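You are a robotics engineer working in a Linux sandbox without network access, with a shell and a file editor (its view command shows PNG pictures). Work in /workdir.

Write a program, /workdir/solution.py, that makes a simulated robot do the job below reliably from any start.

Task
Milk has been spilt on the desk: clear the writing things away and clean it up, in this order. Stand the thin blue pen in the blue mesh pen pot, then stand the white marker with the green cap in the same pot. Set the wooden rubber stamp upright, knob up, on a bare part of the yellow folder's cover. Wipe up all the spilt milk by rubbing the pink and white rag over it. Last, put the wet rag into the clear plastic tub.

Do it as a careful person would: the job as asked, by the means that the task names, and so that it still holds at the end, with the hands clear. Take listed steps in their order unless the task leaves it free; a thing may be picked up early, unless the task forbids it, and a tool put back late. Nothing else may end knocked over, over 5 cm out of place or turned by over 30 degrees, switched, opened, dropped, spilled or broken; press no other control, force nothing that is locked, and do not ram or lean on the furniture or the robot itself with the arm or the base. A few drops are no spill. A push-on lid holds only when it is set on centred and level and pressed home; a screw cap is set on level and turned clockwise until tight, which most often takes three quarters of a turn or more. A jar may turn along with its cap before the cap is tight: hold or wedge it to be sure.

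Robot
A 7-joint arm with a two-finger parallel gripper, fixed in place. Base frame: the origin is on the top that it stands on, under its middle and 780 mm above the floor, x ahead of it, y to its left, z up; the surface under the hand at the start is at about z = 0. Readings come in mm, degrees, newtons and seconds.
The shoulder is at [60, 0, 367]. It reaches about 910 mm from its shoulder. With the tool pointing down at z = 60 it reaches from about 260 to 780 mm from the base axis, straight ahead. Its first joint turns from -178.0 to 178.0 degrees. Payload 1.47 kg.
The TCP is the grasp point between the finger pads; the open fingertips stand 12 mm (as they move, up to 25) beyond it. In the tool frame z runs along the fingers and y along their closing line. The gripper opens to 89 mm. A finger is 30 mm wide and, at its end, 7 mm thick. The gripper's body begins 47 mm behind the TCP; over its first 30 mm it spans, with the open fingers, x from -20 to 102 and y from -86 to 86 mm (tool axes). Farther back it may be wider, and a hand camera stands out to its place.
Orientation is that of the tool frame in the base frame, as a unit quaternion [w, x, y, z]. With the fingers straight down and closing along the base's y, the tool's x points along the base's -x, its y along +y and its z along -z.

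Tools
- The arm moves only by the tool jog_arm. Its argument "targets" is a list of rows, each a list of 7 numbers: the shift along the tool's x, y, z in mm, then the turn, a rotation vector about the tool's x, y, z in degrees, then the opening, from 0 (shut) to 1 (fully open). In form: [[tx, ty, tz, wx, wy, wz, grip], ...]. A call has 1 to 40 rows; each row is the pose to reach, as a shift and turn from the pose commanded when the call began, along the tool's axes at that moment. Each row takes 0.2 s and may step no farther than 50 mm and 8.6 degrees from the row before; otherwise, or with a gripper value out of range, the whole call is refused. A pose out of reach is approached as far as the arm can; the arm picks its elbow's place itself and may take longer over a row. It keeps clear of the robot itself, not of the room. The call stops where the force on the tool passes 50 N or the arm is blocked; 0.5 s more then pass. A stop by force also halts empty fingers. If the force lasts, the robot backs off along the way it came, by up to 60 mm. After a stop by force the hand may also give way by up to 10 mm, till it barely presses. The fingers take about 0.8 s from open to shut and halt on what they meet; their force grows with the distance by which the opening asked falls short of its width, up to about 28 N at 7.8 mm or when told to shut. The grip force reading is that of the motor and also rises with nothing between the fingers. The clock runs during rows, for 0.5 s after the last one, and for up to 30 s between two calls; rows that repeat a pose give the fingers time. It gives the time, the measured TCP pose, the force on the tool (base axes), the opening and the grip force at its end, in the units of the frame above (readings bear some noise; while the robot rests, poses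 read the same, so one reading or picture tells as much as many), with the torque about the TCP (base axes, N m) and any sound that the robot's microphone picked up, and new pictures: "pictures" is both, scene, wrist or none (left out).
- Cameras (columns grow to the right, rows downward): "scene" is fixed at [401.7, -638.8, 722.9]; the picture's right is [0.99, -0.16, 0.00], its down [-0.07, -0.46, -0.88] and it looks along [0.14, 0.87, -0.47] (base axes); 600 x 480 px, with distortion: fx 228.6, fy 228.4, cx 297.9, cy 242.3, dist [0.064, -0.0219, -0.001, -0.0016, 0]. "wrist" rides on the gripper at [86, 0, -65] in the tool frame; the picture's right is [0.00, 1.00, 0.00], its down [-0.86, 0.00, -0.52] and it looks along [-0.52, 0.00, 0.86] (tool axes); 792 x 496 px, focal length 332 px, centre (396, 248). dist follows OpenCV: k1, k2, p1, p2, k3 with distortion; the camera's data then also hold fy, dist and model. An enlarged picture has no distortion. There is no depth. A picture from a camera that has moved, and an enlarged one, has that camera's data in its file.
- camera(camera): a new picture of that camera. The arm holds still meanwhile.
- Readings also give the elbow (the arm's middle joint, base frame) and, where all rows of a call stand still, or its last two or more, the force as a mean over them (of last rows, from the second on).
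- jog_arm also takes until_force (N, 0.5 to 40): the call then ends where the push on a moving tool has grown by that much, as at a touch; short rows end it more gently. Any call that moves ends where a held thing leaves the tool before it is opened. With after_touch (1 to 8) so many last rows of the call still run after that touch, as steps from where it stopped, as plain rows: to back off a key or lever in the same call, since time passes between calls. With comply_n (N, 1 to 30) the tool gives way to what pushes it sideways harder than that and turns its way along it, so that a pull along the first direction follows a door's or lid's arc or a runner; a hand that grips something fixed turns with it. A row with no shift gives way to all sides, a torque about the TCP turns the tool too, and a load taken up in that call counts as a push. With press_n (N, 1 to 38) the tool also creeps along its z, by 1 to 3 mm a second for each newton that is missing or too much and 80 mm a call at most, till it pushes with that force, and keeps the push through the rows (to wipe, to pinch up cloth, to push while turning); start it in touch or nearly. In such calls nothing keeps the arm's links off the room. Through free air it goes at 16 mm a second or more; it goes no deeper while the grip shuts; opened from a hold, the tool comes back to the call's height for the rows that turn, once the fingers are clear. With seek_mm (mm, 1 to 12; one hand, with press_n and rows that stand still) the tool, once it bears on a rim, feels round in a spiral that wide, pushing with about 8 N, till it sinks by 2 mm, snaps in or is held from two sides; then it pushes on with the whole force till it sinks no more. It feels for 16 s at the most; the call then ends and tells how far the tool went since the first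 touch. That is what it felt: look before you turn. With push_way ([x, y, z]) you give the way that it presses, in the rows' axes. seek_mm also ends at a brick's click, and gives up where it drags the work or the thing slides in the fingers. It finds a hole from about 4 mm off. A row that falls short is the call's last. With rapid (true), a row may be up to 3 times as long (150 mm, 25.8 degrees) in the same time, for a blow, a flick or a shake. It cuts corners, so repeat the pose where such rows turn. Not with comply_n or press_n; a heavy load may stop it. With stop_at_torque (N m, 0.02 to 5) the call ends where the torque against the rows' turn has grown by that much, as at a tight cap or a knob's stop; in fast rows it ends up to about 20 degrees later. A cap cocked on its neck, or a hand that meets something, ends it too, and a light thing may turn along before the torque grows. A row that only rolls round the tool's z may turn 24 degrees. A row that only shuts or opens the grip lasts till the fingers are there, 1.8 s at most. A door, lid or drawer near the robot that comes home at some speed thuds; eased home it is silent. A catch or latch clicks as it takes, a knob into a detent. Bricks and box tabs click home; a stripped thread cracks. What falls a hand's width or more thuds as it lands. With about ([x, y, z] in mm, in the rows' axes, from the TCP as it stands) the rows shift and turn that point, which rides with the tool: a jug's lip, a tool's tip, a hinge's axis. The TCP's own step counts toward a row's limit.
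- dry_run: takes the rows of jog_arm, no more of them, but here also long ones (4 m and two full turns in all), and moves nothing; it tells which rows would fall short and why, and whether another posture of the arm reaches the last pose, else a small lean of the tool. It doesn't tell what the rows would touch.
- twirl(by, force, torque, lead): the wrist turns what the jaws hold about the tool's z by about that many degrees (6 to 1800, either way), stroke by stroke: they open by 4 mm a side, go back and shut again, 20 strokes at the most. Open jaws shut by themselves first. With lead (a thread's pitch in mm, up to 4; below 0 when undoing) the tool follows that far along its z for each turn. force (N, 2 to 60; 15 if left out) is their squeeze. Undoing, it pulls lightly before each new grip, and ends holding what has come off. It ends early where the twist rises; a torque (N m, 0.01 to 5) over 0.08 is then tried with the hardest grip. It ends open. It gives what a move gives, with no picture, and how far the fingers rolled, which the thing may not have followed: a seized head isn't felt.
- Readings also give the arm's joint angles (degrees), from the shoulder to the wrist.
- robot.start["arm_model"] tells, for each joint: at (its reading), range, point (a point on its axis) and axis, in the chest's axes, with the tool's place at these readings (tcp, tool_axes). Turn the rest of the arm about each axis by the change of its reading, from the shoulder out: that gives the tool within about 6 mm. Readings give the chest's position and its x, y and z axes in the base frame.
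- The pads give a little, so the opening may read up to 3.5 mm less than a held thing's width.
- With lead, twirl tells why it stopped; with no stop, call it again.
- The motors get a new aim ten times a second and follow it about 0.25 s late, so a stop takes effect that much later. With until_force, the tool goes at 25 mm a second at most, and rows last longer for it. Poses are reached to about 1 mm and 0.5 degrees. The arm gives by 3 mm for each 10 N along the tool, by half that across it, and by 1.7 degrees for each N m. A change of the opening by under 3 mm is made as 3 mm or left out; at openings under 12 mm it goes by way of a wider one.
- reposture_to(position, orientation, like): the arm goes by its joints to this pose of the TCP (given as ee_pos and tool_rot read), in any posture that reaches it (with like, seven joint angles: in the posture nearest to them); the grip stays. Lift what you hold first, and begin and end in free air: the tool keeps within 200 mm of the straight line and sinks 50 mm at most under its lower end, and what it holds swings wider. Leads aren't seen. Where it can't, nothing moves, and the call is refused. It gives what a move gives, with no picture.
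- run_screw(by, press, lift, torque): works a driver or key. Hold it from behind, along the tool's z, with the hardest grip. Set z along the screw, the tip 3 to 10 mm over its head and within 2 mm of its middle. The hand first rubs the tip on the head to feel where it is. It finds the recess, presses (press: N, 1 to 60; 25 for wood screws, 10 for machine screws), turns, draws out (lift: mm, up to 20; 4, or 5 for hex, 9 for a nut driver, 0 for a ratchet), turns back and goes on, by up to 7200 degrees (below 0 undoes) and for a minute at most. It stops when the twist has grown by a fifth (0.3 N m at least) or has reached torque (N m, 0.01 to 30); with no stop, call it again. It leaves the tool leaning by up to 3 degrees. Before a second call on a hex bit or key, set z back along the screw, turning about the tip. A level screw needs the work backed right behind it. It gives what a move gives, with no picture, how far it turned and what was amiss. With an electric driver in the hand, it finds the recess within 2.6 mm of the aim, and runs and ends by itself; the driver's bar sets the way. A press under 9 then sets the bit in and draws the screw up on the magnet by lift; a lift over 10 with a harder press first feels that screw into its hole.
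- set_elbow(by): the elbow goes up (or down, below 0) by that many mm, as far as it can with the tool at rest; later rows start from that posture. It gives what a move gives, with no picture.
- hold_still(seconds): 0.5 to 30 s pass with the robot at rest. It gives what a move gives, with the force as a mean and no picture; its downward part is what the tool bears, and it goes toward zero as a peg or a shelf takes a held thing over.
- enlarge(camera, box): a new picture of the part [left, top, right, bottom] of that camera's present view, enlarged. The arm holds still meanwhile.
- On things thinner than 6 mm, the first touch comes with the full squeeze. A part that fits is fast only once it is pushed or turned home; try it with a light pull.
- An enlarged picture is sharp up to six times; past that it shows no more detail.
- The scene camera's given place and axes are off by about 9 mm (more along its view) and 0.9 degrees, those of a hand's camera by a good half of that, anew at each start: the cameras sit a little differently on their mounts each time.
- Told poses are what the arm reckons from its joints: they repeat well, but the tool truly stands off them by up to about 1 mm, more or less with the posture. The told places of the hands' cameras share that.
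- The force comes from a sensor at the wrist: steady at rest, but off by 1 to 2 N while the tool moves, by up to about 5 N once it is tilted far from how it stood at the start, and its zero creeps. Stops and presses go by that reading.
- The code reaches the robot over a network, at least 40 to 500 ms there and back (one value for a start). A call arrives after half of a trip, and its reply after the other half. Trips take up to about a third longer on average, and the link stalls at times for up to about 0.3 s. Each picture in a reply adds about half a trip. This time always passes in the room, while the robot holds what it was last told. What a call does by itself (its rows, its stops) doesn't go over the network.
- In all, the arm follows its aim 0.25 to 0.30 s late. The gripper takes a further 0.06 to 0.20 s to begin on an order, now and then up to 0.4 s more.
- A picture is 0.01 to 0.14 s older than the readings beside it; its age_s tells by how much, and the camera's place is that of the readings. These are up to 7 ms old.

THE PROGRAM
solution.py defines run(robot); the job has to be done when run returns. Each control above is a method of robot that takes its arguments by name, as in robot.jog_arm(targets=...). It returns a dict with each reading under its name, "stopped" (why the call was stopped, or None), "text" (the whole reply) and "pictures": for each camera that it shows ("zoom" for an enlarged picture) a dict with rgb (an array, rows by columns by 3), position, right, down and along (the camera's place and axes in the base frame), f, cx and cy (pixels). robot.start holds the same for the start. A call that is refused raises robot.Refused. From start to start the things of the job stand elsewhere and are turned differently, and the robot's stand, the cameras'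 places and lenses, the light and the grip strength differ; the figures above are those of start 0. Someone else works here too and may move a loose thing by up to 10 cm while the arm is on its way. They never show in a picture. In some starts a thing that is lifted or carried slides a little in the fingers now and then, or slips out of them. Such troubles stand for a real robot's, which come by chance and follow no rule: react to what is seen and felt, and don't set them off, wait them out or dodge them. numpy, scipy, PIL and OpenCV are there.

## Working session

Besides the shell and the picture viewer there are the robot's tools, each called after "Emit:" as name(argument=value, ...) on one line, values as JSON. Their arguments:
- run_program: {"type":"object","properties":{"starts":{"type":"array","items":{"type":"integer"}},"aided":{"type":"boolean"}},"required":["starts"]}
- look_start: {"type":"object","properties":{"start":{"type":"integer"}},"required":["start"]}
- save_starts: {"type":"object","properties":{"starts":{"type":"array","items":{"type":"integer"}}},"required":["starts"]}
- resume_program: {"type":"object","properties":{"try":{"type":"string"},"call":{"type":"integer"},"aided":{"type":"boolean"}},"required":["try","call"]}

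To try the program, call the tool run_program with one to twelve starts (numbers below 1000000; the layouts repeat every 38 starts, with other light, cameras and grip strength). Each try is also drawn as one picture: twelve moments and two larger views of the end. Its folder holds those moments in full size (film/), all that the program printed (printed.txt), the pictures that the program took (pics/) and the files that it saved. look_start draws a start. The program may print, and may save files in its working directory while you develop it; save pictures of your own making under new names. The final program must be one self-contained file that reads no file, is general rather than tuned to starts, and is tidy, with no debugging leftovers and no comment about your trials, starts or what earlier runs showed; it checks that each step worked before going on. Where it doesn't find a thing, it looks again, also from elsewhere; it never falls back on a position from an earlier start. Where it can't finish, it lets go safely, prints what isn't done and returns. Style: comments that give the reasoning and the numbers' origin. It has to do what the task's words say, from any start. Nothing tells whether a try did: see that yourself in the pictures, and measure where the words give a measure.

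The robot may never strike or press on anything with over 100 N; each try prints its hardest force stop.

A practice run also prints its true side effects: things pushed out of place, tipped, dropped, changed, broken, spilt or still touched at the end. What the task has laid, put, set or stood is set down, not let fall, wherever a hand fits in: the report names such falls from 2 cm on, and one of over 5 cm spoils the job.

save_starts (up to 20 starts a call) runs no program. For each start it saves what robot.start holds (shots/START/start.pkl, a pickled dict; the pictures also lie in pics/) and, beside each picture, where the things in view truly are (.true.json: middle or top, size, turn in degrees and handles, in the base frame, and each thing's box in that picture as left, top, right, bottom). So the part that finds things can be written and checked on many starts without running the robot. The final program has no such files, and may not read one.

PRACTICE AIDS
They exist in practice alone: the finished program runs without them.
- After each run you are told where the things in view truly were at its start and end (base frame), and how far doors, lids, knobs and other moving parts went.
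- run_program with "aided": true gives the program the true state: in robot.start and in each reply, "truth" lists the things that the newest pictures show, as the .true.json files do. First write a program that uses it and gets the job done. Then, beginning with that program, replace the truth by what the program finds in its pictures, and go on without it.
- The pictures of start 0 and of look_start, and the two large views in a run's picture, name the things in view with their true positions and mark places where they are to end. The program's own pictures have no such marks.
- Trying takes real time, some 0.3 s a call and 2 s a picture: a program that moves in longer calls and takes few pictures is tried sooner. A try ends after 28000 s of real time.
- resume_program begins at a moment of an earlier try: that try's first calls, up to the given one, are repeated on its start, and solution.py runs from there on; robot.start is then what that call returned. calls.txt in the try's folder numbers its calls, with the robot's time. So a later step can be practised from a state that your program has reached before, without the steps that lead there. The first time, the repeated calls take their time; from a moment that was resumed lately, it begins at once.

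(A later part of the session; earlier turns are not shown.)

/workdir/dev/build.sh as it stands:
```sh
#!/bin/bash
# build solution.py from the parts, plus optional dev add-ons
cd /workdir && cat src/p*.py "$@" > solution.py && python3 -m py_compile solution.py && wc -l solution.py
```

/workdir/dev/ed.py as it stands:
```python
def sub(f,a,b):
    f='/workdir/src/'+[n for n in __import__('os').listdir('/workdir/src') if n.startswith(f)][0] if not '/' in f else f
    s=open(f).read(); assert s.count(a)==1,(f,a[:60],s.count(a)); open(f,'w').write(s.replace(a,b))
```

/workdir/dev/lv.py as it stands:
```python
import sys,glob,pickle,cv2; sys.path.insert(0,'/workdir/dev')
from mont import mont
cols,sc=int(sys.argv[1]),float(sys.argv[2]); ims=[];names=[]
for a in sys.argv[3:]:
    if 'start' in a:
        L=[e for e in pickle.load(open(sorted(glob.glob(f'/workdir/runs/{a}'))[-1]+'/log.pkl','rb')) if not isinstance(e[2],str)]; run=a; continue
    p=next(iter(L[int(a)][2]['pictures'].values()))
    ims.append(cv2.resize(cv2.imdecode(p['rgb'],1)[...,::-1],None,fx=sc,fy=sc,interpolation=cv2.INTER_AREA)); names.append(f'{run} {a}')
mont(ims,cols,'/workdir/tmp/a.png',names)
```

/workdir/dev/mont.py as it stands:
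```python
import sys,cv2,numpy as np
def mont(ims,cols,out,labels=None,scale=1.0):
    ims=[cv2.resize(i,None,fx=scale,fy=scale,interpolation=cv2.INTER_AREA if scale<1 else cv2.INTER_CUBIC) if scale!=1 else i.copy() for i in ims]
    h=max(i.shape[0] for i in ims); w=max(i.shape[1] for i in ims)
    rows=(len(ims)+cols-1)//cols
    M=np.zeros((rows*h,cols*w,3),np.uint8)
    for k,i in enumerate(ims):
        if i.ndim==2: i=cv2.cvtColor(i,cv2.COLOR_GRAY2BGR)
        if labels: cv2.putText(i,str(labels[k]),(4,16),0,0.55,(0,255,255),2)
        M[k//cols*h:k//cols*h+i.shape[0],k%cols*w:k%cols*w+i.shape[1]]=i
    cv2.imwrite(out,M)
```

Emit:
run_program(starts=[418,426,430,439,422])

```text
start 418: the program ran to its end; ended at 191 s after 118 calls; force stops 0; side effects: none; picture: runs/045_start418/film.png
truly, at the start (base frame, mm): pen middle [765.0, -99.0, 5.0], turned -153.0 degrees; pen pot middle [550.0, -91.0, 49.0], turned -139.0 degrees; marker pen middle [677.0, 70.0, 9.0], turned 126.0 degrees; rubber stamp middle [406.0, -73.0, 39.0], turned -75.0 degrees; yellow folder middle [603.0, 370.0, 25.0], turned 6.0 degrees; pink rag middle [867.0, 219.0, 8.0], its own corners [[801.0, 137.0, 1.0], [923.0, 185.0, 1.0], [942.0, 296.0, 5.0], [790.0, 297.0, 1.0]], 46% lying open; clear tub middle [505.0, 77.0, 30.0], turned -17.0 degrees
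truly, at the end (base frame, mm): pen middle [765.0, -99.0, 5.0], turned -153.0 degrees; pen pot middle [550.0, -91.0, 49.0], turned -139.0 degrees; marker pen middle [677.0, 70.0, 9.0], turned 126.0 degrees; rubber stamp middle [695.0, 306.0, 61.0], turned -92.0 degrees; yellow folder middle [603.0, 370.0, 25.0], turned 6.0 degrees; pink rag middle [867.0, 219.0, 8.0], its own corners [[801.0, 137.0, 1.0], [923.0, 185.0, 1.0], [942.0, 296.0, 5.0], [790.0, 297.0, 1.0]], 46% lying open; clear tub middle [505.0, 77.0, 30.0], turned -17.0 degrees; lower blue folder cover middle [612.0, 324.0, 16.0], turned to -0.0 degrees (shut 0.0, open 178.0); upper blue folder cover middle [605.0, 339.0, 21.0], turned to -0.0 degrees (shut 0.0, open 178.0); top paper sheet middle [535.0, 339.0, 26.0], its own corners [[449.0, 224.0, 14.0], [644.0, 244.0, 16.0], [622.0, 454.0, 37.0], [427.0, 433.0, 35.0]], 100% lying open; bottom paper sheet middle [537.0, 338.0, 25.0], its own corners [[446.0, 226.0, 14.0], [642.0, 239.0, 15.0], [628.0, 449.0, 36.0], [432.0, 436.0, 35.0]], 100% lying open; lower blue folder middle [612.0, 323.0, 14.0], turned 4.0 degrees; middle paper sheet middle [535.0, 340.0, 26.0], its own corners [[452.0, 222.0, 14.0], [646.0, 248.0, 17.0], [617.0, 458.0, 37.0], [423.0, 431.0, 35.0]], 100% lying open; upper blue folder middle [605.0, 338.0, 19.0], turned 4.0 degrees; yellow folder cover middle [603.0, 371.0, 27.0], turned to -0.0 degrees (shut 0.0, open 178.0); video lead middle [496.0, 307.0, 4.0]
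truly, parts that move: computer power button slides from 0 (shut) to 2 (open) mm: -0 at the start, -0 to -0 on the way, -0 at the end; lower blue folder cover turns from 0 (shut) to 178 (open) degrees: -0 at the start, -0 to -0 on the way, -0 at the end; upper blue folder cover turns from 0 (shut) to 178 (open) degrees: -0 at the start, -0 to -0 on the way, -0 at the end; yellow folder cover turns from 0 (shut) to 178 (open) degrees: -0 at the start, -0 to -0 on the way, -0 at the end; left key slides from 0 (shut) to 3 (open) mm: -0 at the start, -0 to -0 on the way, -0 at the end; down key slides from 0 (shut) to 3 (open) mm: -0 at the start, -0 to -0 on the way, -0 at the end; right ctrl key slides from 0 (shut) to 3 (open) mm: 0 at the start, 0 to 0 on the way, 0 at the end; right monitor screen turns from 0 (shut) to 16 (open) degrees: -0 at the start, -0 to -0 on the way, -0 at the end
Trying again: STAGED stamp over tub
The steps: stamp tub [True]

start 426: the program ran to its end; ended at 185 s after 113 calls; force stops 0; side effects: none; picture: runs/045_start426/film.png
truly, at the start (base frame, mm): pen middle [665.0, -95.0, 5.0], turned 0.0 degrees; pen pot middle [567.0, -13.0, 49.0], turned 10.0 degrees; marker pen middle [639.0, 17.0, 9.0], turned 92.0 degrees; rubber stamp middle [175.0, 91.0, 39.0], turned -118.0 degrees; yellow folder middle [553.0, 370.0, 25.0], turned 6.0 degrees; pink rag middle [817.0, 219.0, 8.0], its own corners [[751.0, 137.0, 1.0], [873.0, 185.0, 1.0], [892.0, 296.0, 5.0], [740.0, 297.0, 1.0]], 46% lying open; clear tub middle [450.0, 70.0, 30.0], turned 0.0 degrees; top paper sheet middle [485.0, 339.0, 26.0], its own corners [[399.0, 224.0, 14.0], [594.0, 244.0, 16.0], [572.0, 454.0, 37.0], [377.0, 433.0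, 35.0]], 100% lying open; middle paper sheet middle [485.0, 340.0, 26.0], its own corners [[402.0, 222.0, 14.0], [596.0, 248.0, 17.0], [567.0, 458.0, 37.0], [373.0, 431.0, 35.0]], 100% lying open; bottom paper sheet middle [487.0, 338.0, 25.0], its own corners [[396.0, 226.0, 14.0], [592.0, 239.0, 15.0], [578.0, 450.0, 36.0], [382.0, 436.0, 35.0]], 100% lying open; computer case middle [275.0, 544.0, 145.0], turned -5.0 degrees; video lead middle [446.0, 307.0, 4.0]; yellow folder cover middle [553.0, 371.0, 27.0], turned to -0.0 degrees (shut 0.0, open 178.0); upper blue folder cover middle [555.0, 339.0, 21.0], turned to -0.0 degrees (shut 0.0, open 178.0); far lead connector middle [351.0, 349.0, 9.0], turned -92.0 degrees; upper blue folder middle [556.0, 338.0, 19.0], turned 4.0 degrees
truly, at the end (base frame, mm): pen middle [665.0, -95.0, 5.0], turned 0.0 degrees; pen pot middle [567.0, -13.0, 49.0], turned 10.0 degrees; marker pen middle [646.0, 16.0, 8.0], turned 87.0 degrees; rubber stamp middle [678.0, 302.0, 60.0], turned -127.0 degrees; yellow folder middle [553.0, 370.0, 25.0], turned 6.0 degrees; pink rag middle [817.0, 219.0, 8.0], its own corners [[751.0, 137.0, 1.0], [873.0, 185.0, 1.0], [892.0, 296.0, 5.0], [740.0, 298.0, 1.0]], 46% lying open; clear tub middle [450.0, 70.0, 30.0], turned 0.0 degrees; right monitor screen middle [688.0, 549.0, 193.0], turned to -0.0 degrees (shut 0.0, open 16.0); yellow folder cover middle [553.0, 371.0, 27.0], turned to -0.0 degrees (shut 0.0, open 178.0); upper blue folder cover middle [555.0, 339.0, 21.0], turned to -0.0 degrees (shut 0.0, open 178.0); upper blue folder middle [556.0, 338.0, 19.0], turned 4.0 degrees; lower blue folder cover middle [562.0, 324.0, 16.0], turned to -0.0 degrees (shut 0.0, open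 178.0); lower blue folder middle [563.0, 323.0, 14.0], turned 4.0 degrees; keyboard cord middle [680.0, 388.0, 9.0]; top paper sheet middle [486.0, 339.0, 26.0], its own corners [[399.0, 223.0, 14.0], [594.0, 244.0, 16.0], [572.0, 454.0, 37.0], [377.0, 433.0, 35.0]], 100% lying open; bottom paper sheet middle [487.0, 338.0, 25.0], its own corners [[397.0, 226.0, 14.0], [592.0, 239.0, 15.0], [578.0, 449.0, 36.0], [382.0, 436.0, 35.0]], 100% lying open
truly, parts that move: yellow folder cover turns from 0 (shut) to 178 (open) degrees: -0 at the start, -0 to -0 on the way, -0 at the end; upper blue folder cover turns from 0 (shut) to 178 (open) degrees: -0 at the start, -0 to -0 on the way, -0 at the end; right monitor screen turns from 0 (shut) to 16 (open) degrees: -0 at the start, -0 to -0 on the way, -0 at the end; computer power button slides from 0 (shut) to 2 (open) mm: -0 at the start, -0 to -0 on the way, -0 at the end; lower blue folder cover turns from 0 (shut) to 178 (open) degrees: -0 at the start, -0 to -0 on the way, -0 at the end; del key slides from 0 (shut) to 3 (open) mm: -0 at the start, -0 to -0 on the way, -0 at the end; left key slides from 0 (shut) to 3 (open) mm: -0 at the start, -0 to -0 on the way, -0 at the end; enter key slides from 0 (shut) to 3 (open) mm: -0 at the start, -0 to -0 on the way, -0 at the end
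Trying again: STAGED stamp over wall
The steps: stamp wall [True]

start 430: the program ran to its end; ended at 266 s after 146 calls; force stops 0; side effects: none; picture: runs/045_start430/film.png
truly, at the start (base frame, mm): pen middle [843.0, -79.0, 5.0], turned 14.0 degrees; pen pot middle [679.0, 15.0, 49.0], turned -65.0 degrees; marker pen middle [656.0, 133.0, 9.0], turned -150.0 degrees; rubber stamp middle [376.0, 13.0, 39.0], turned 99.0 degrees; yellow folder middle [603.0, 370.0, 25.0], turned 6.0 degrees; pink rag middle [867.0, 219.0, 8.0], its own corners [[801.0, 137.0, 1.0], [923.0, 185.0, 1.0], [942.0, 296.0, 5.0], [790.0, 297.0, 1.0]], 46% lying open; clear tub middle [500.0, 70.0, 30.0], turned 0.0 degrees; top paper sheet middle [535.0, 339.0, 26.0], its own corners [[449.0, 224.0, 14.0], [644.0, 244.0, 16.0], [622.0, 454.0, 37.0], [427.0, 433.0, 35.0]], 100% lying open; middle paper sheet middle [535.0, 340.0, 26.0], its own corners [[452.0, 222.0, 14.0], [646.0, 248.0, 17.0], [617.0, 458.0, 37.0], [423.0, 431.0, 35.0]], 100% lying open; bottom paper sheet middle [537.0, 338.0, 25.0], its own corners [[446.0, 226.0, 14.0], [642.0, 239.0, 15.0], [628.0, 450.0, 36.0], [432.0, 436.0, 35.0]], 100% lying open; computer case middle [325.0, 544.0, 145.0], turned -5.0 degrees; far lead connector middle [401.0, 349.0, 9.0], turned -92.0 degrees; near video lead plug middle [369.0, 337.0, 8.0], turned -98.0 degrees; video lead middle [496.0, 307.0, 4.0]; near lead plug middle [317.0, 259.0, 20.0], turned 125.0 degrees; far lead plug middle [375.0, 429.0, 20.0], turned 150.0 degrees
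truly, at the end (base frame, mm): pen middle [843.0, -79.0, 5.0], turned 14.0 degrees; pen pot middle [679.0, 15.0, 49.0], turned -65.0 degrees; marker pen middle [656.0, 133.0, 9.0], turned -150.0 degrees; rubber stamp middle [698.0, 306.0, 61.0], turned 7.0 degrees; yellow folder middle [603.0, 370.0, 25.0], turned 6.0 degrees; pink rag middle [867.0, 219.0, 8.0], its own corners [[801.0, 137.0, 1.0], [923.0, 185.0, 1.0], [942.0, 296.0, 5.0], [790.0, 297.0, 1.0]], 46% lying open; clear tub middle [500.0, 70.0, 30.0], turned 0.0 degrees; lower blue folder cover middle [612.0, 324.0, 16.0], turned to -0.0 degrees (shut 0.0, open 178.0); upper blue folder cover middle [605.0, 339.0, 21.0], turned to -0.0 degrees (shut 0.0, open 178.0); lower blue folder middle [613.0, 323.0, 14.0], turned 4.0 degrees; top paper sheet middle [535.0, 339.0, 26.0], its own corners [[449.0, 224.0, 14.0], [644.0, 244.0, 16.0], [622.0, 454.0, 37.0], [427.0, 433.0, 36.0]], 100% lying open; bottom paper sheet middle [537.0, 338.0, 25.0], its own corners [[446.0, 226.0, 14.0], [642.0, 239.0, 15.0], [628.0, 450.0, 36.0], [432.0, 436.0, 35.0]], 100% lying open; upper blue folder middle [606.0, 338.0, 19.0], turned 4.0 degrees; middle paper sheet middle [535.0, 340.0, 26.0], its own corners [[452.0, 222.0, 14.0], [646.0, 248.0, 17.0], [617.0, 458.0, 37.0], [423.0, 431.0, 35.0]], 100% lying open; yellow folder cover middle [603.0, 371.0, 27.0], turned to -0.0 degrees (shut 0.0, open 178.0); video lead middle [496.0, 307.0, 4.0]
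truly, parts that move: computer power button slides from 0 (shut) to 2 (open) mm: -0 at the start, -0 to -0 on the way, -0 at the end; lower blue folder cover turns from 0 (shut) to 178 (open) degrees: -0 at the start, -0 to -0 on the way, -0 at the end; upper blue folder cover turns from 0 (shut) to 178 (open) degrees: -0 at the start, -0 to -0 on the way, -0 at the end; yellow folder cover turns from 0 (shut) to 178 (open) degrees: -0 at the start, -0 to -0 on the way, -0 at the end; right monitor screen turns from 0 (shut) to 16 (open) degrees: -0 at the start, -0 to -0 on the way, -0 at the end; number pad zero key slides from 0 (shut) to 3 (open) mm: -0 at the start, -0 to -0 on the way, -0 at the end; left key slides from 0 (shut) to 3 (open) mm: -0 at the start, -0 to -0 on the way, -0 at the end
Trying again: STAGED stamp over rim
Trying again: the marker is no longer where it was
The steps: stamp rim [True]

start 439: the program ran to its end; ended at 153 s after 114 calls; force stops 0; side effects: none; picture: runs/045_start439/film.png
truly, at the start (base frame, mm): pen middle [687.0, -86.0, 5.0], turned -61.0 degrees; pen pot middle [414.0, -69.0, 49.0], turned -1.0 degrees; marker pen middle [492.0, 109.0, 9.0], turned -81.0 degrees; rubber stamp middle [553.0, -38.0, 39.0], turned 49.0 degrees; yellow folder middle [553.0, 370.0, 25.0], turned 6.0 degrees; pink rag middle [817.0, 219.0, 8.0], its own corners [[751.0, 137.0, 1.0], [873.0, 185.0, 1.0], [892.0, 296.0, 5.0], [740.0, 297.0, 1.0]], 46% lying open; clear tub middle [348.0, 74.0, 30.0], turned 89.0 degrees
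truly, at the end (base frame, mm): pen middle [687.0, -86.0, 5.0], turned -61.0 degrees; pen pot middle [414.0, -69.0, 49.0], turned -1.0 degrees; marker pen middle [492.0, 109.0, 9.0], turned -81.0 degrees; rubber stamp middle [676.0, 320.0, 62.0], turned -72.0 degrees; yellow folder middle [553.0, 370.0, 25.0], turned 6.0 degrees; pink rag middle [817.0, 219.0, 8.0], its own corners [[751.0, 137.0, 1.0], [873.0, 185.0, 1.0], [892.0, 296.0, 5.0], [740.0, 297.0, 1.0]], 46% lying open; clear tub middle [348.0, 74.0, 30.0], turned 89.0 degrees; right monitor screen middle [688.0, 549.0, 193.0], turned to -0.0 degrees (shut 0.0, open 16.0); yellow folder cover middle [553.0, 371.0, 27.0], turned to -0.0 degrees (shut 0.0, open 178.0); upper blue folder cover middle [555.0, 339.0, 21.0], turned to -0.0 degrees (shut 0.0, open 178.0); upper blue folder middle [555.0, 338.0, 19.0], turned 4.0 degrees; lower blue folder cover middle [562.0, 324.0, 16.0], turned to -0.0 degrees (shut 0.0, open 178.0); lower blue folder middle [562.0, 323.0, 14.0], turned 4.0 degrees; keyboard cord middle [680.0, 388.0, 9.0]; top paper sheet middle [486.0, 339.0, 26.0], its own corners [[399.0, 224.0, 14.0], [594.0, 244.0, 16.0], [572.0, 454.0, 37.0], [377.0, 433.0, 36.0]], 100% lying open; bottom paper sheet middle [487.0, 338.0, 25.0], its own corners [[396.0, 226.0, 14.0], [592.0, 239.0, 15.0], [578.0, 450.0, 36.0], [382.0, 436.0, 35.0]], 100% lying open
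truly, parts that move: computer power button slides from 0 (shut) to 2 (open) mm: -0 at the start, -0 to -0 on the way, -0 at the end; lower blue folder cover turns from 0 (shut) to 178 (open) degrees: -0 at the start, -0 to -0 on the way, -0 at the end; upper blue folder cover turns from 0 (shut) to 178 (open) degrees: -0 at the start, -0 to -0 on the way, -0 at the end; yellow folder cover turns from 0 (shut) to 178 (open) degrees: -0 at the start, -0 to -0 on the way, -0 at the end; down key slides from 0 (shut) to 3 (open) mm: -0 at the start, -0 to -0 on the way, -0 at the end; up key slides from 0 (shut) to 3 (open) mm: -0 at the start, -0 to -0 on the way, -0 at the end; right key slides from 0 (shut) to 3 (open) mm: -0 at the start, -0 to -0 on the way, -0 at the end; left key slides from 0 (shut) to 3 (open) mm: -0 at the start, -0 to -0 on the way, -0 at the end
Trying again: STAGED stamp over tub
The steps: stamp tub [True]

start 422: the program ran to its end; ended at 312 s after 217 calls; force stops 0; side effects: none; picture: runs/045_start422/film.png
truly, at the start (base frame, mm): pen middle [549.0, -657.0, 5.0], turned 147.0 degrees; pen pot middle [402.0, -411.0, 49.0], turned -88.0 degrees; marker pen middle [490.0, -498.0, 9.0], turned -110.0 degrees; rubber stamp middle [108.0, -182.0, 39.0], turned 62.0 degrees; yellow folder middle [688.0, -164.0, 25.0], turned -39.0 degrees; pink rag middle [768.0, -458.0, 8.0], its own corners [[663.0, -469.0, 1.0], [783.0, -521.0, 1.0], [875.0, -456.0, 5.0], [769.0, -348.0, 1.0]], 46% lying open; clear tub middle [467.0, -295.0, 30.0], turned 45.0 degrees; computer case middle [614.0, 155.0, 145.0], turned -50.0 degrees; small bubble wrap scrap middle [403.0, 42.0, 18.0], its own corners [[354.0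, 15.0, 10.0], [427.0, -8.0, 29.0], [450.0, 70.0, 7.0], [376.0, 91.0, 3.0]], 95% lying open; near lead connector middle [414.0, 16.0, 9.0], turned -129.0 degrees; near lead plug middle [407.0, -41.0, 20.0], turned 80.0 degrees; near power lead middle [377.0, -42.0, 6.0]; crumpled plastic bag middle [395.0, -46.0, 4.0], its own corners [[261.0, -35.0, 7.0], [401.0, -162.0, 0.0], [527.0, -61.0, 1.0], [385.0, 79.0, 0.0]], 80% lying open; near video lead plug middle [499.0, -23.0, 8.0], turned -143.0 degrees; far video lead plug middle [412.0, 105.0, 7.0], turned 23.0 degrees; far lead connector middle [530.0, -37.0, 9.0], turned -137.0 degrees
truly, at the end (base frame, mm): pen middle [549.0, -657.0, 5.0], turned 147.0 degrees; pen pot middle [419.0, -418.0, 49.0], turned -99.0 degrees; marker pen middle [490.0, -498.0, 9.0], turned -110.0 degrees; rubber stamp middle [780.0, -246.0, 68.0], turned 101.0 degrees; yellow folder middle [688.0, -165.0, 25.0], turned -39.0 degrees; pink rag middle [768.0, -458.0, 8.0], its own corners [[663.0, -469.0, 1.0], [783.0, -521.0, 1.0], [875.0, -456.0, 5.0], [769.0, -348.0, 1.0]], 46% lying open; clear tub middle [469.0, -294.0, 30.0], turned 45.0 degrees; upper blue folder cover middle [668.0, -188.0, 21.0], turned to -0.0 degrees (shut 0.0, open 178.0); yellow folder cover middle [688.0, -164.0, 27.0], turned to -0.0 degrees (shut 0.0, open 178.0); lower blue folder cover middle [662.0, -204.0, 16.0], turned to -0.0 degrees (shut 0.0, open 178.0); upper blue folder middle [667.0, -189.0, 19.0], turned -41.0 degrees; lower blue folder middle [662.0, -204.0, 14.0], turned -41.0 degrees; right monitor screen middle [910.0, -133.0, 193.0], turned to -0.0 degrees (shut 0.0, open 16.0); keyboard cord middle [791.0, -241.0, 9.0]; bottom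 paper sheet middle [617.0, -141.0, 25.0], its own corners [[474.0, -155.0, 14.0], [622.0, -284.0, 15.0], [761.0, -126.0, 36.0], [613.0, 3.0, 35.0]], 100% lying open; top paper sheet middle [617.0, -138.0, 26.0], its own corners [[475.0, -158.0, 14.0], [627.0, -282.0, 16.0], [760.0, -118.0, 37.0], [608.0, 5.0, 35.0]], 100% lying open
truly, parts that move: computer power button slides from 0 (shut) to 2 (open) mm: -0 at the start, -0 to -0 on the way, -0 at the end; lower blue folder cover turns from 0 (shut) to 178 (open) degrees: -0 at the start, -0 to -0 on the way, -0 at the end; upper blue folder cover turns from 0 (shut) to 178 (open) degrees: -0 at the start, -0 to -0 on the way, -0 at the end; yellow folder cover turns from 0 (shut) to 178 (open) degrees: -0 at the start, -0 to -0 on the way, -0 at the end; right monitor screen turns from 0 (shut) to 16 (open) degrees: -0 at the start, -0 to -0 on the way, -0 at the end; enter key slides from 0 (shut) to 3 (open) mm: -0 at the start, -0 to -0 on the way, -0 at the end; left key slides from 0 (shut) to 3 (open) mm: -0 at the start, -0 to -0 on the way, -0 at the end; right ctrl key slides from 0 (shut) to 3 (open) mm: -0 at the start, -0 to -0 on the way, 0 at the end
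Trying again: STAGED stamp over rim
Trying again: the arm was stopped: stopped in row 3: the force on the tool changed by as much as was asked; the commanded pose now lies on the row's l
Trying again: the stamp isn't seen where it belongs
The steps: stamp rim [True]
```

```bash
cd /workdir; sed -n 29,260p runs/045_start422/log.txt | grep -v "camera \|enlarge \|dry_run\|hold_st" | cut -c1-200 | awk '!/jog_arm 4 /'
```

```text
== take stamp 
== choose_grip stamp 
      cost 0.2 opening 53.0 tilt 30 joints [-68.  -3.   0. 159.  -8.  53.  -6.]
   20 t36 jog_arm 1  [ 312.5 -203.1  333.5] F[ 0.  -0.3  0.1] w52.8  
   21 t38 repostu   [ 113.7 -187.5  184.8] F[ 0.2  0.  -0.1] w52.8  
   25 t42 jog_arm 2 {'until_force': 5} [ 112.8 -185.6  128.5] F[ 0.  -0.3 -0.1] w52.8  
   29 t47 jog_arm 11 {'until_force': 5} [ 113.1 -186.9   76.8] F[-0.2 -0.1  0.1] w52.8  
   32 t50 jog_arm 1  [ 113.3 -186.7   73.9] F[ 0.1 -0.1  0.3] w30.7  
      grip stamp [11.9  0.  33.5] z[-0.5, 0.0, -0.86] [(0.42, 0.8), (0.36, 0.4)]
== put  folder
   39 t58 jog_arm 11  [ 432.5 -337.   231.1] F[-0.3 -0.1 -0.5] w30.7  
   40 t62 jog_arm 3 {'until_force': 4} [ 432.  -335.6  150.4] F[ 0.1 -0.1 -0.5] w30.7  
   41 t63 jog_arm 1  [ 432.1 -335.6  150.5] F[ 0.1 -0.1  0. ] w88.7  
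Trying again: STAGED stamp over rim
== recover 
   43 t67 jog_arm 1  [ 432.1 -335.6  150.5] F[ 0.3 -0.1 -0.1] w88.7  
   45 t69 jog_arm 5  [ 432.5 -335.7  220.1] F[-0.1 -0.3 -0.4] w88.7  
   46 t70 jog_arm 1  [ 432.5 -335.7  220.1] F[-0.1 -0.4 -0.1] w88.7  
== survey 
   47 t72 repostu   [ 467.8 -247.5  462.2] F[-0.7 -0.1  0.5] w88.7  
   49 t73 repostu   [ 539.4 -373.4  329.2] F[-0.3 -0.1  1.1] w88.7  
   52 t77 repostu   [ 316.6 -533.9  295.1] F[-0.4  0.  -0.2] w88.7  
   54 t81 repostu   [ 394.5 -276.2  311.3] F[-0.2 -0.4  0.1] w88.7  
   57 t83 repostu   [ 225.5 -345.9  332.8] F[-0.1 -0.6  0. ] w88.7  
   59 t85 repostu   [ 311.7 -202.5  333.7] F[-0.2 -0.3  0.1] w88.7  
      fit pot 6v 0.66 at [ 402.  -410.9   49. ] z[0.0, 0.0, 1.0] 0.2s
      fit tub 6v 0.52 at [ 466.8 -294.4   30. ] z[0.0, 0.0, 1.0] 0.3s
      fit pen 6v 0.72 at [ 548.3 -657.8    4.8] z[-0.82, 0.57, 0.0] 0.2s
      fit marker 6v 0.77 at [ 490.1 -497.5    9. ] z[0.35, 0.94, 0.0] 0.4s
      fit stamp 6v 0.53 at [ 356.2 -389.    15.5] z[-0.89, -0.45, 0.0] 2.0s
   62 t91 repostu   [ 422.3 -343.2  228.9] F[ 0.  -0.3  1. ] w88.7  
   64 t94 repostu   [ 351.6 -384.   229.5] F[ 0.1 -0.1  0.2] w88.7  
   66 t96 repostu   [ 362.6 -255.2  195.8] F[-0.6 -0.1  0.4] w88.7  
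      fit stamp 3v 0.55 at [ 342.1 -377.6   15.5] z[-0.28, -0.96, 0.0] 1.1s
      milk [ 601.8 -531.     0. ] 11750 rag [ 762.9 -455.     0. ] 18431
== take stamp 
== choose_grip stamp 
      cost 8.2 opening 44.0 tilt 46 joints [-73.  43.  -0. 102.  42.  69.  -4.]
   68 t103 jog_arm 1  [ 362.8 -255.5  195.9] F[-0.4  0.   0.5] w44.4  
   69 t106 repostu   [ 468.5 -346.6  199.9] F[-0.4 -0.3  0.3] w44.4  
   70 t108 repostu   [ 323.6 -404.5  184.8] F[-0.5 -0.2 -0.3] w44.4  
   74 t114 jog_arm 3 {'until_force': 5} [ 324.  -404.4   95.3] F[-0.9  0.1 -0.1] w44.4 stopped in row 3: the force on the tool changed by as much as was asked; the commanded pos 
Trying again: the arm was stopped: stopped in row 3: the force on the tool changed by as much as was asked; the commanded pose now lies on the row's line, as far along as the tool got
== recover 
   76 t117 jog_arm 8  [ 324.2 -405.6  220.5] F[-0.5 -0.1 -0.3] w44.4  
   77 t119 jog_arm 1  [ 324.3 -405.9  220.4] F[-0.8  0.3 -0.2] w88.7  
== survey 
   78 t120 repostu   [ 467.9 -247.5  462.3] F[-0.3 -0.1  0.1] w88.7  
   80 t122 repostu   [ 538.9 -373.3  328.6] F[-0.4 -0.1  0.3] w88.7  
   83 t126 repostu   [ 316.9 -534.1  296. ] F[-0.5 -0.3 -0.2] w88.7  
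   85 t130 repostu   [ 395.1 -276.3  311.6] F[-0.2 -0.4  0.5] w88.7  
   88 t132 repostu   [ 226.1 -346.4  332.2] F[-0.2 -0.1 -0.1] w88.7  
   90 t134 repostu   [ 312.9 -202.5  333.7] F[ 0.2 -0.4  0.2] w88.7  
      fit pot 6v 0.67 at [ 402.4 -411.7   49. ] z[0.0, 0.0, 1.0] 0.2s
      fit tub 6v 0.52 at [ 467.2 -294.4   30. ] z[0.0, 0.0, 1.0] 0.3s
      fit pen 6v 0.72 at [ 548.4 -658.3    4.8] z[-0.83, 0.56, 0.0] 0.2s
      fit marker 6v 0.77 at [ 490.2 -497.6    9. ] z[0.35, 0.94, 0.0] 0.4s
      fit stamp 6v 0.55 at [ 342.6 -377.    15.5] z[-0.28, -0.96, 0.0] 1.9s
   93 t140 repostu   [ 395.  -330.8  229. ] F[-0.2 -0.7  0.4] w88.7  
   95 t141 repostu   [ 312.4 -330.7  229.2] F[ 0.2 -0.6  0.4] w88.7  
   97 t144 repostu   [ 386.9 -225.   195.1] F[ 0.1 -0.3  0.5] w88.7  
      fit stamp 3v 0.54 at [ 356.5 -389.2   15.5] z[-0.89, -0.46, 0.0] 1.2s
      milk [ 601.8 -531.     0. ] 11750 rag [ 763.2 -455.1    0. ] 18456
== take stamp 
== choose_grip stamp 
      cost 5.6 opening 44.0 tilt 63 joints [ -87.   67.    0.   92. -110.  -69.   -6.]
   99 t150 jog_arm 1  [ 386.8 -225.2  195. ] F[ 0.  -0.3  0.3] w44.1  
  100 t153 repostu   [ 322.  -397.4  185. ] F[-0.8  0.2 -0.1] w44.1  
  104 t159 jog_arm 3 {'until_force': 5} [ 322.5 -396.4   89.7] F[-1.1  0.1  0.1] w44.1  
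  108 t164 jog_arm 11 {'until_force': 5} [ 322.7 -397.    38.5] F[-0.9  0.3  0.1] w44.1  
  109 t166 jog_arm 7 {'until_force': 3.5} [ 322.6 -396.7   34.1] F[-1.   0.3  0.9] w44.1 stopped in row 7: the force on the tool changed by as much as was asked; the commanded pos 
  111 t169 jog_arm 1  [ 322.6 -396.6   34.2] F[-1.   0.1  0.3] w30.7  
      grip stamp [-1.2  0.  39.4] z[-0.5, 0.0, -0.87] [(0.48, 0.83), (0.14, 0.28)]
== put  folder
  117 t178 jog_arm 19  [ 690.3 -258.   131.8] F[-0.2 -0.5  0.2] w30.7  
      grip stamp [-1.2  0.  39.4] z[-0.5, 0.0, -0.87] [(0.33, 0.82), (0.5, 0.43)]
  120 t180 jog_arm 1  [ 689.3 -257.   130. ] F[-0.2 -0.6 -0.1] w30.7  
  121 t182 jog_arm 6 {'until_force': 5} [ 690.7 -255.9  102.3] F[ 0.  -0.6  0.1] w30.7  
  135 t202 jog_arm 1  [ 691.1 -255.3   98.5] F[-0.3 -0.1  0.6] w50.8  
  136 t203 jog_arm 6  [ 691.5 -255.7  168.8] F[-0.1 -0.4  0.3] w50.8  
  137 t205 jog_arm 1  [ 691.4 -255.8  168.6] F[-0.2 -0.4  0.3] w88.7  
  138 t207 repostu   [ 712.7 -257.   260.9] F[-0.2 -0.3  0.2] w88.7  
  139 t210 repostu   [ 647.4 -213.5  328.8] F[-0.1 -0.2  0.6] w88.7  
  140 t212 repostu   [ 636.8 -210.7  241.7] F[-0.4 -0.2  0.4] w88.4  
  142 t214 repostu   [ 681.9 -296.2  259.6] F[-0.2 -0.5 -0.1] w88.7  
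  144 t217 repostu   [ 662.9 -213.7  251.7] F[ 0.1 -0.5  0.4] w88.7  
      fit stamp 3v 0.65 at [ 682.9 -251.8   56.4] z[-0.06, -0.07, 1.0] 1.4s
Trying again: the stamp isn't seen where it belongs
== recover 
  146 t219 jog_arm 1  [ 662.9 -214.1  251.7] F[ 0.  -0.6  0.5] w88.7  
== survey 
  147 t221 repostu   [ 468.3 -247.8  462.7] F[0.  0.1 0.3] w88.4  
  149 t222 repostu   [ 539.5 -373.3  328.8] F[-0.2 -0.4  0.3] w88.7  
  152 t226 repostu   [ 316.9 -533.8  296.1] F[-0.3 -0.2 -0.4] w88.7  
  154 t230 repostu   [ 394.6 -276.1  311.2] F[ 0.1 -0.6  0.5] w88.7  
  157 t232 repostu   [ 226.5 -346.4  333. ] F[ 0.2 -0.6  0. ] w88.7  
  159 t234 repostu   [ 312.6 -202.8  333.4] F[ 0.1 -0.6  0.1] w88.7  
      fit pot 6v 0.65 at [ 419.4 -417.3   49. ] z[0.0, 0.0, 1.0] 0.2s
      fit tub 6v 0.51 at [ 468.6 -292.9   30. ] z[0.0, 0.0, 1.0] 0.3s
      fit pen 6v 0.73 at [ 548.6 -659.2    4.8] z[-0.83, 0.55, 0.0] 0.2s
      fit marker 6v 0.76 at [ 490.1 -497.8    9. ] z[0.35, 0.94, 0.0] 0.4s
      fit stamp 6v 0.68 at [ 683.8 -251.4   55.1] z[-0.09, -0.04, 1.0] 2.3s
      milk [ 601.8 -531.     0. ] 11750 rag [ 763.  -455.2    0. ] 18475
== take stamp 
== choose_grip stamp 
      cost 6.2 opening 53.0 tilt 55 joints [-38.  53.   0.  81.  67.  62.  51.]
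  162 t242 jog_arm 1  [ 312.6 -203.   333.4] F[ 0.  -0.5  0.3] w52.5  
  163 t245 repostu   [ 675.  -259.6  184.9] F[-0.8 -0.1 -0.4] w52.8  
  167 t249 jog_arm 2 {'until_force': 5} [ 674.4 -259.8  140.6] F[-0.7  0.1 -0.3] w52.5  
  171 t253 jog_arm 11 {'until_force': 5} [ 674.7 -260.4   88.9] F[-0.6  0.1 -0.6] w52.5  
  174 t257 jog_arm 1  [ 675.  -259.7   86. ] F[-0.6 -0.3 -0.4] w31.3  
      grip stamp [18.5  0.  27.5] z[-0.77, 0.0, -0.64] [(0.4, 0.8), (0.0, 0.0)]
== put  folder
  180 t262 jog_arm 5  [ 772.8 -251.6  133.8] F[-0.6  0.  -1.1] w31.3  
      grip stamp [18.5  0.  27.5] z[-0.77, 0.0, -0.64] [(0.4, 0.8), (0.0, 0.0)]
  183 t264 jog_arm 1  [ 772.8 -251.6  133.6] F[-0.6  0.  -1. ] w31.3  
  184 t266 jog_arm 6 {'until_force': 5} [ 773.3 -252.5  104.7] F[-0.6 -0.1 -0.7] w31.3  
```

```bash
cd /workdir && python dev/lv.py 3 0.7 045_start422 63 65 105 115 118 141 143 145 $(grep -n "camera" runs/045_start422/log.txt | tail -1 | awk '{print $2}'); sed -n '/^  111 /,/^  121 /p' runs/045_start422/log.txt | cut -c1-150
```

```text
  111 t169 jog_arm 1  [ 322.6 -396.6   34.2] F[-1.   0.1  0.3] w30.7  
  112 dry_run 
  113 t170 jog_arm 4  [ 322.7 -396.3   89.2] F[-0.8  0.2 -0.5] w30.7  
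  114 camera 
  115 enlarge 
      grip stamp [-1.2  0.  39.4] z[-0.5, 0.0, -0.87] [(0.48, 0.83), (0.14, 0.28)]
== put  folder
  116 dry_run 
  117 t178 jog_arm 19  [ 690.3 -258.   131.8] F[-0.2 -0.5  0.2] w30.7  
  118 camera 
  119 enlarge 
      grip stamp [-1.2  0.  39.4] z[-0.5, 0.0, -0.87] [(0.33, 0.82), (0.5, 0.43)]
  120 t180 jog_arm 1  [ 689.3 -257.   130. ] F[-0.2 -0.6 -0.1] w30.7  
  121 t182 jog_arm 6 {'until_force': 5} [ 690.7 -255.9  102.3] F[ 0.  -0.6  0.1] w30.7  
```

View /workdir/tmp/a.png

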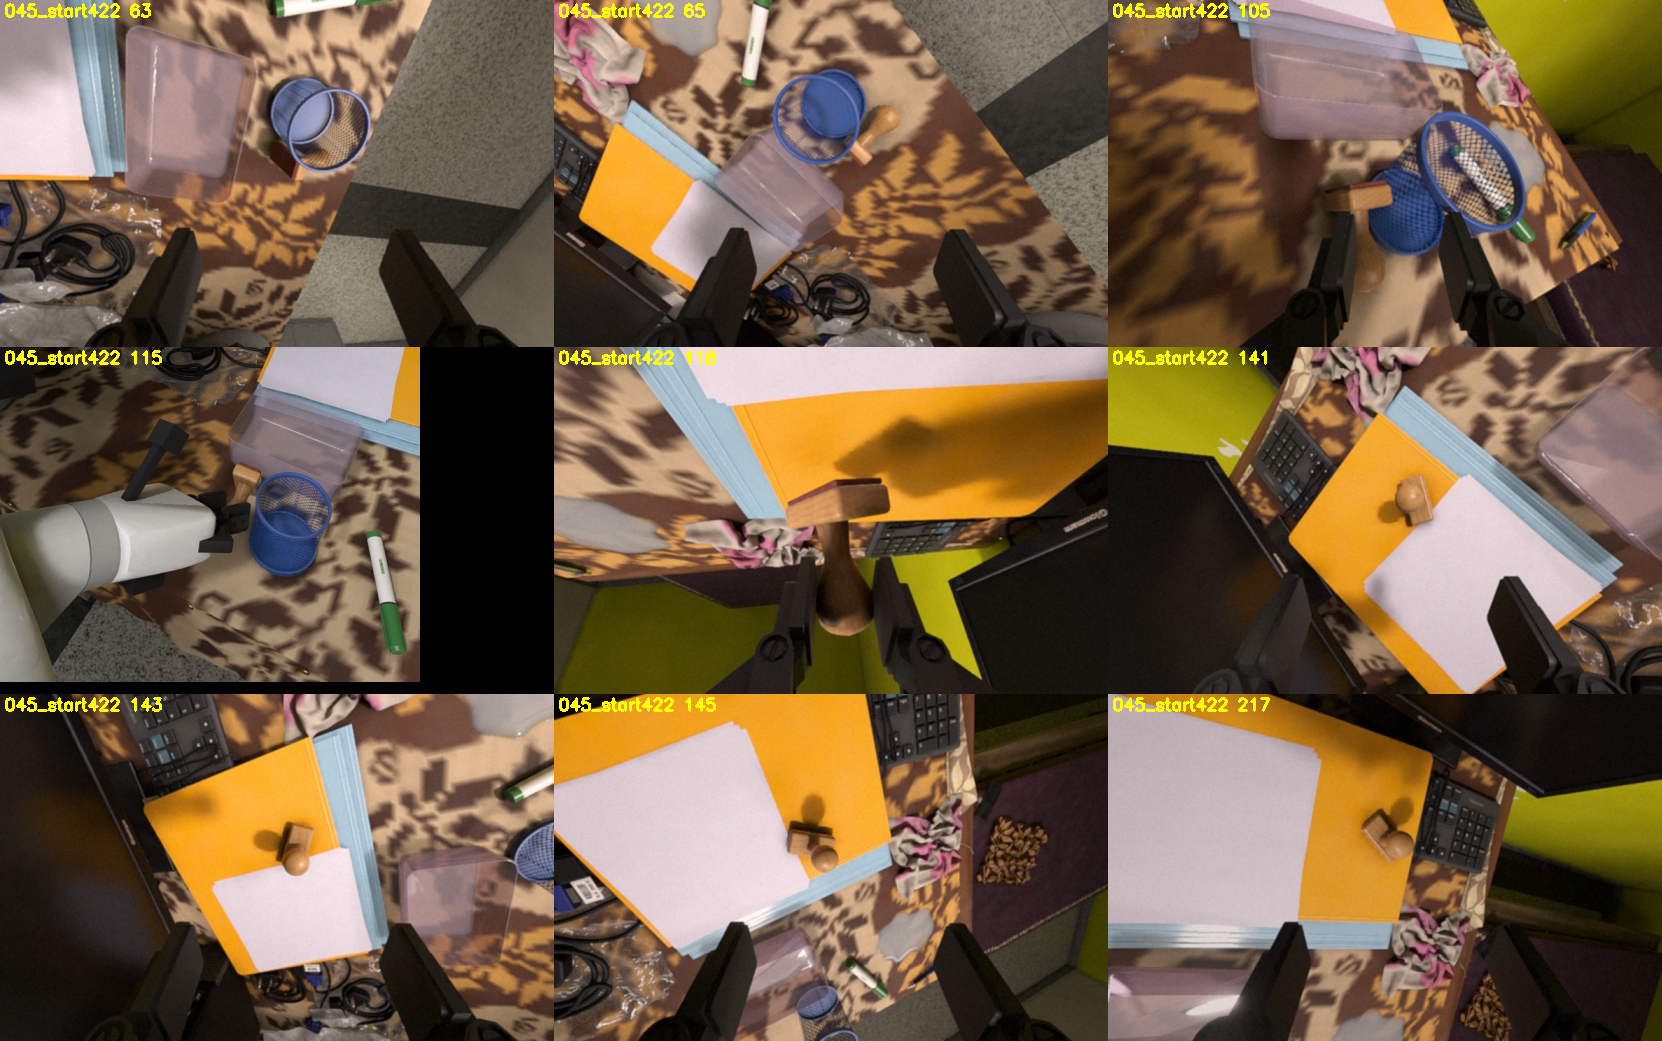

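```bash
cd /workdir && cat > tmp/e3.py <<'EOF'
import sys; sys.path.insert(0,'/workdir/dev')
from ed import sub
sub('p8', '''        From a tight spot it may first have to be laid aside, by whatever grip there is room for.
        That detour costs more than the poorest hold (15), so it is only made where it has to be.
        """
        scene, least, choice, detour = self.scene, np.inf, None, 20
        for margin, narrowness, squeeze, enough in ((22, 0.0, False, 5), (13, 1.5, False, np.inf),
                                                    (8, 0.0, True, np.inf)):
            opening = 2 * thing.radius + margin
''', '''        The fingers open wider than the thing by a margin. That is narrowed while the best grip is
        poor (over 5), and only where there is none at all do they squeeze in.
        From a tight spot it may first have to be laid aside, by whatever grip there is room for.
        That detour costs more than the poorest hold (15), so it is only made where it has to be.
        """
        scene, least, choice, detour = self.scene, np.inf, None, 20
        for margin, narrowness, enough in ((22, 0.0, 5), (13, 1.5, np.inf), (8, 0.0, np.inf)):
            opening, squeeze = 2 * thing.radius + margin, margin < 10
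''')
EOF
python tmp/e3.py; dev/build.sh; python dev/tidy.py; export OMP_NUM_THREADS=1; (SHORT=1 python dev/t_plan.py $(seq 0 18) > tmp/pa.txt & SHORT=1 python dev/t_plan.py $(seq 19 37) > tmp/pb.txt; wait); cat tmp/pa.txt tmp/pb.txt
```

```text
2457 solution.py
unused arg into_tub rag
unused arg into_tub grip
unused arg rag_aside rag
unused arg rag_aside grip
2458 lines; Counter()
2409         """Tries a step until it has been seen to work; tells whether it did.
 0 pen c2.9+2.4U dq88 b0.0>0.0| mar c0.2+4.8D dq109 b0.5>0.5| sta c0.1+2.7D dq81 b0.3>0.0| 
 1 pen c0.8+1.3U dq74 b0.0>0.0| mar c0.4+5.9D dq69 b0.0>0.0| sta c0.2+2.4D dq81 b0.1>0.0| 
 2 pen c0.7+1.3U dq80 b0.0>0.0| mar c0.2+7.8D dq98 b0.3>0.0| sta c1.6+2.4D dq77 b0.0>0.0| 
 3 pen c3.5+3.6U dq75 b0.1>0.1| mar c0.4+5.5D dq138 b0.1>0.1| sta c0.4+2.0D dq61 b0.0>0.0| 
 4 pen c2.8+2.4U dq65 b0.9>0.0| mar c0.5+6.4D dq99 b0.0>0.0| sta c0.3+2.4D dq89 b0.0>0.0| 
 5 pen c0.4+3.2D dq116 b0.9>0.0| mar c0.3+4.8U dq130 b0.3>0.3| sta c0.5+2.2D dq67 b0.0>0.0| 
 6 pen c2.6+3.1U dq63 b1.0>0.0| mar c1.2+8.4U dq83 b0.5>0.0| sta c0.2+2.3D dq75 b0.0>0.0| 
 7 pen c0.7+1.1U dq74 b0.0>0.0| mar c0.2+4.6D dq102 b0.1>0.1| sta c0.4+2.3D dq78 b0.0>0.0| 
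 8 pen c3.6+2.7U dq71 b0.0>0.0| mar c0.1+3.8D dq86 b0.9>0.9| sta c0.3+2.3D dq71 b0.0>0.0| 
 9 pen c0.3+1.3U dq86 b0.0>0.0| mar c0.3+5.0D dq75 b0.0>0.0| sta c0.2+2.6D dq92 b0.3>0.0| 
10 pen c0.4+1.4U dq73 b0.0>0.0| mar c2.3+6.7D dq82 b0.0>0.0| sta c0.3+2.9D dq108 b1.0>0.0| 
11 pen c2.9+2.0D dq59 b0.0>0.0| mar c0.3+9.7D dq116 b0.4>0.0| sta c0.3+2.3D dq73 b0.0>0.0| 
12 pen c0.4+1.1U dq72 b0.0>0.0| mar c1.7+5.9U dq67 b1.0>0.0| sta c0.1+2.4D dq80 b0.0>0.0| 
13 pen c0.2+1.1D dq79 b0.2>0.2| mar c0.4+5.9D dq136 b0.0>0.0| sta c0.1+2.5D dq85 b0.0>0.0| 
14 pen c0.8+1.2U dq81 b0.0>0.0| mar c0.3+4.9U dq97 b0.5>0.5| sta c0.1+2.4D dq78 b0.0>0.0| 
15 pen c0.9+1.0U dq68 b0.0>0.0| mar c0.7+5.3U dq115 b0.1>0.1| sta c0.1+2.1D dq63 b0.0>0.0| 
16 pen c1.0+1.6U dq91 b0.9>0.0| mar c0.4+7.4D dq120 b0.7>0.0| sta c0.3+2.2D dq67 b0.0>0.0| 
17 pen c2.0+3.3D dq153 b1.0>0.0| mar c1.4+7.2D dq135 b0.6>0.0| sta c0.3+2.1D dq61 b0.0>0.0| 
18 pen c1.8+2.7D dq134 b0.5>0.2| mar c2.3+7.0D dq146 b0.0>0.0| sta c0.4+2.4D dq75 b0.0>0.0| 
19 pen c0.8+1.3U dq69 b0.0>0.0| mar c1.4+4.9U dq87 b0.1>0.1| sta c0.2+2.1D dq71 b0.0>0.0| 
20 pen c3.8+1.5D dq76 b0.5>0.0| mar c2.1+5.4U dq68 b0.0>0.0| sta c0.1+2.1D dq65 b0.0>0.0| 
21 pen c0.2+1.6D dq76 b0.0>0.0| mar c0.8+7.0U dq112 b0.0>0.0| sta c0.1+1.7D dq32 b0.0>0.0| 
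22 pen c3.3+1.9U dq108 b0.0>0.0| mar c0.2+6.4D dq104 b0.0>0.0| sta c0.1+2.7D dq93 b0.5>0.0| 
23 pen c3.4+2.6U dq64 b0.0>0.0| mar c1.3+4.6D dq86 b0.5>0.5| sta c1.5+2.6D dq89 b0.8>0.0| 
24 pen c0.4+1.1U dq78 b0.0>0.0| mar c0.5+5.4D dq103 b0.5>0.5| sta c0.1+2.3D dq75 b0.0>0.0| 
25 pen c0.4+1.6D dq96 b0.0>0.0| mar c0.2+7.1D dq93 b1.0>0.0| sta c0.1+2.1D dq61 b0.6>0.0| 
26 pen c0.2+1.9D dq95 b0.2>0.0| mar c1.0+5.1U dq124 b0.0>0.0| sta c0.3+2.2D dq64 b0.0>0.0| 
27 pen c3.1+2.1U dq113 b0.0>0.0| mar c0.5+7.5D dq132 b0.8>0.0| sta c0.1+2.4D dq82 b0.3>0.0| 
28 pen c3.0+2.7U dq118 b0.0>0.0| mar c1.2+4.2U dq88 b0.4>0.4| sta c0.7+2.9D dq91 b0.1>0.0| 
29 pen c4.4+6.2U dq150 b1.0>0.0| mar c0.2+3.8D dq83 b0.4>0.4| sta c0.0+2.3D dq73 b0.0>0.0| 
30 pen c3.3+2.0U dq111 b0.0>0.0| mar c0.2+7.4D dq101 b0.6>0.0| sta c0.3+2.4D dq77 b0.0>0.0| 
31 pen c2.9+1.5U dq80 b0.0>0.0| mar c0.2+4.2D dq87 b0.3>0.1| sta c0.2+2.3D dq84 b0.4>0.0| 
32 pen c2.1+2.0D dq113 b0.0>0.0| mar c0.2+6.8D dq135 b0.6>0.4| sta c0.1+2.1D dq63 b0.0>0.0| 
33 pen c2.5+3.2D dq110 b0.9>0.0| mar c0.4+4.8U dq134 b0.0>0.0| sta c0.1+2.3D dq72 b0.0>0.0| 
34 pen c1.8+2.9D dq128 b0.3>0.0| mar c0.9+8.1D dq141 b0.0>0.0| sta c0.4+2.2D dq66 b0.0>0.0| 
35 pen c1.7+2.2D dq103 b0.0>0.0| mar c0.1+7.7D dq96 b0.4>0.0| sta c3.0+2.8D dq88 b0.6>0.0| 
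36 pen c1.8+1.4U dq70 b0.2>0.0| mar c1.2+4.4D dq97 b0.0>0.0| sta c0.1+2.5D dq83 b0.3>0.0| 
37 pen c0.3+1.4U dq93 b0.0>0.0| mar c0.1+6.5D dq85 b0.0>0.0| sta c0.2+2.1D dq64 b0.0>0.0| 
```

```bash
cd /workdir && dev/build.sh && cp solution.py bak/solution_v5.py && rm -rf bak/src12 && cp -r src bak/src12
md5sum solution.py
```

```text
2457 solution.py
4d24bcc4945defbefc90e4e06099b26c  solution.py
```

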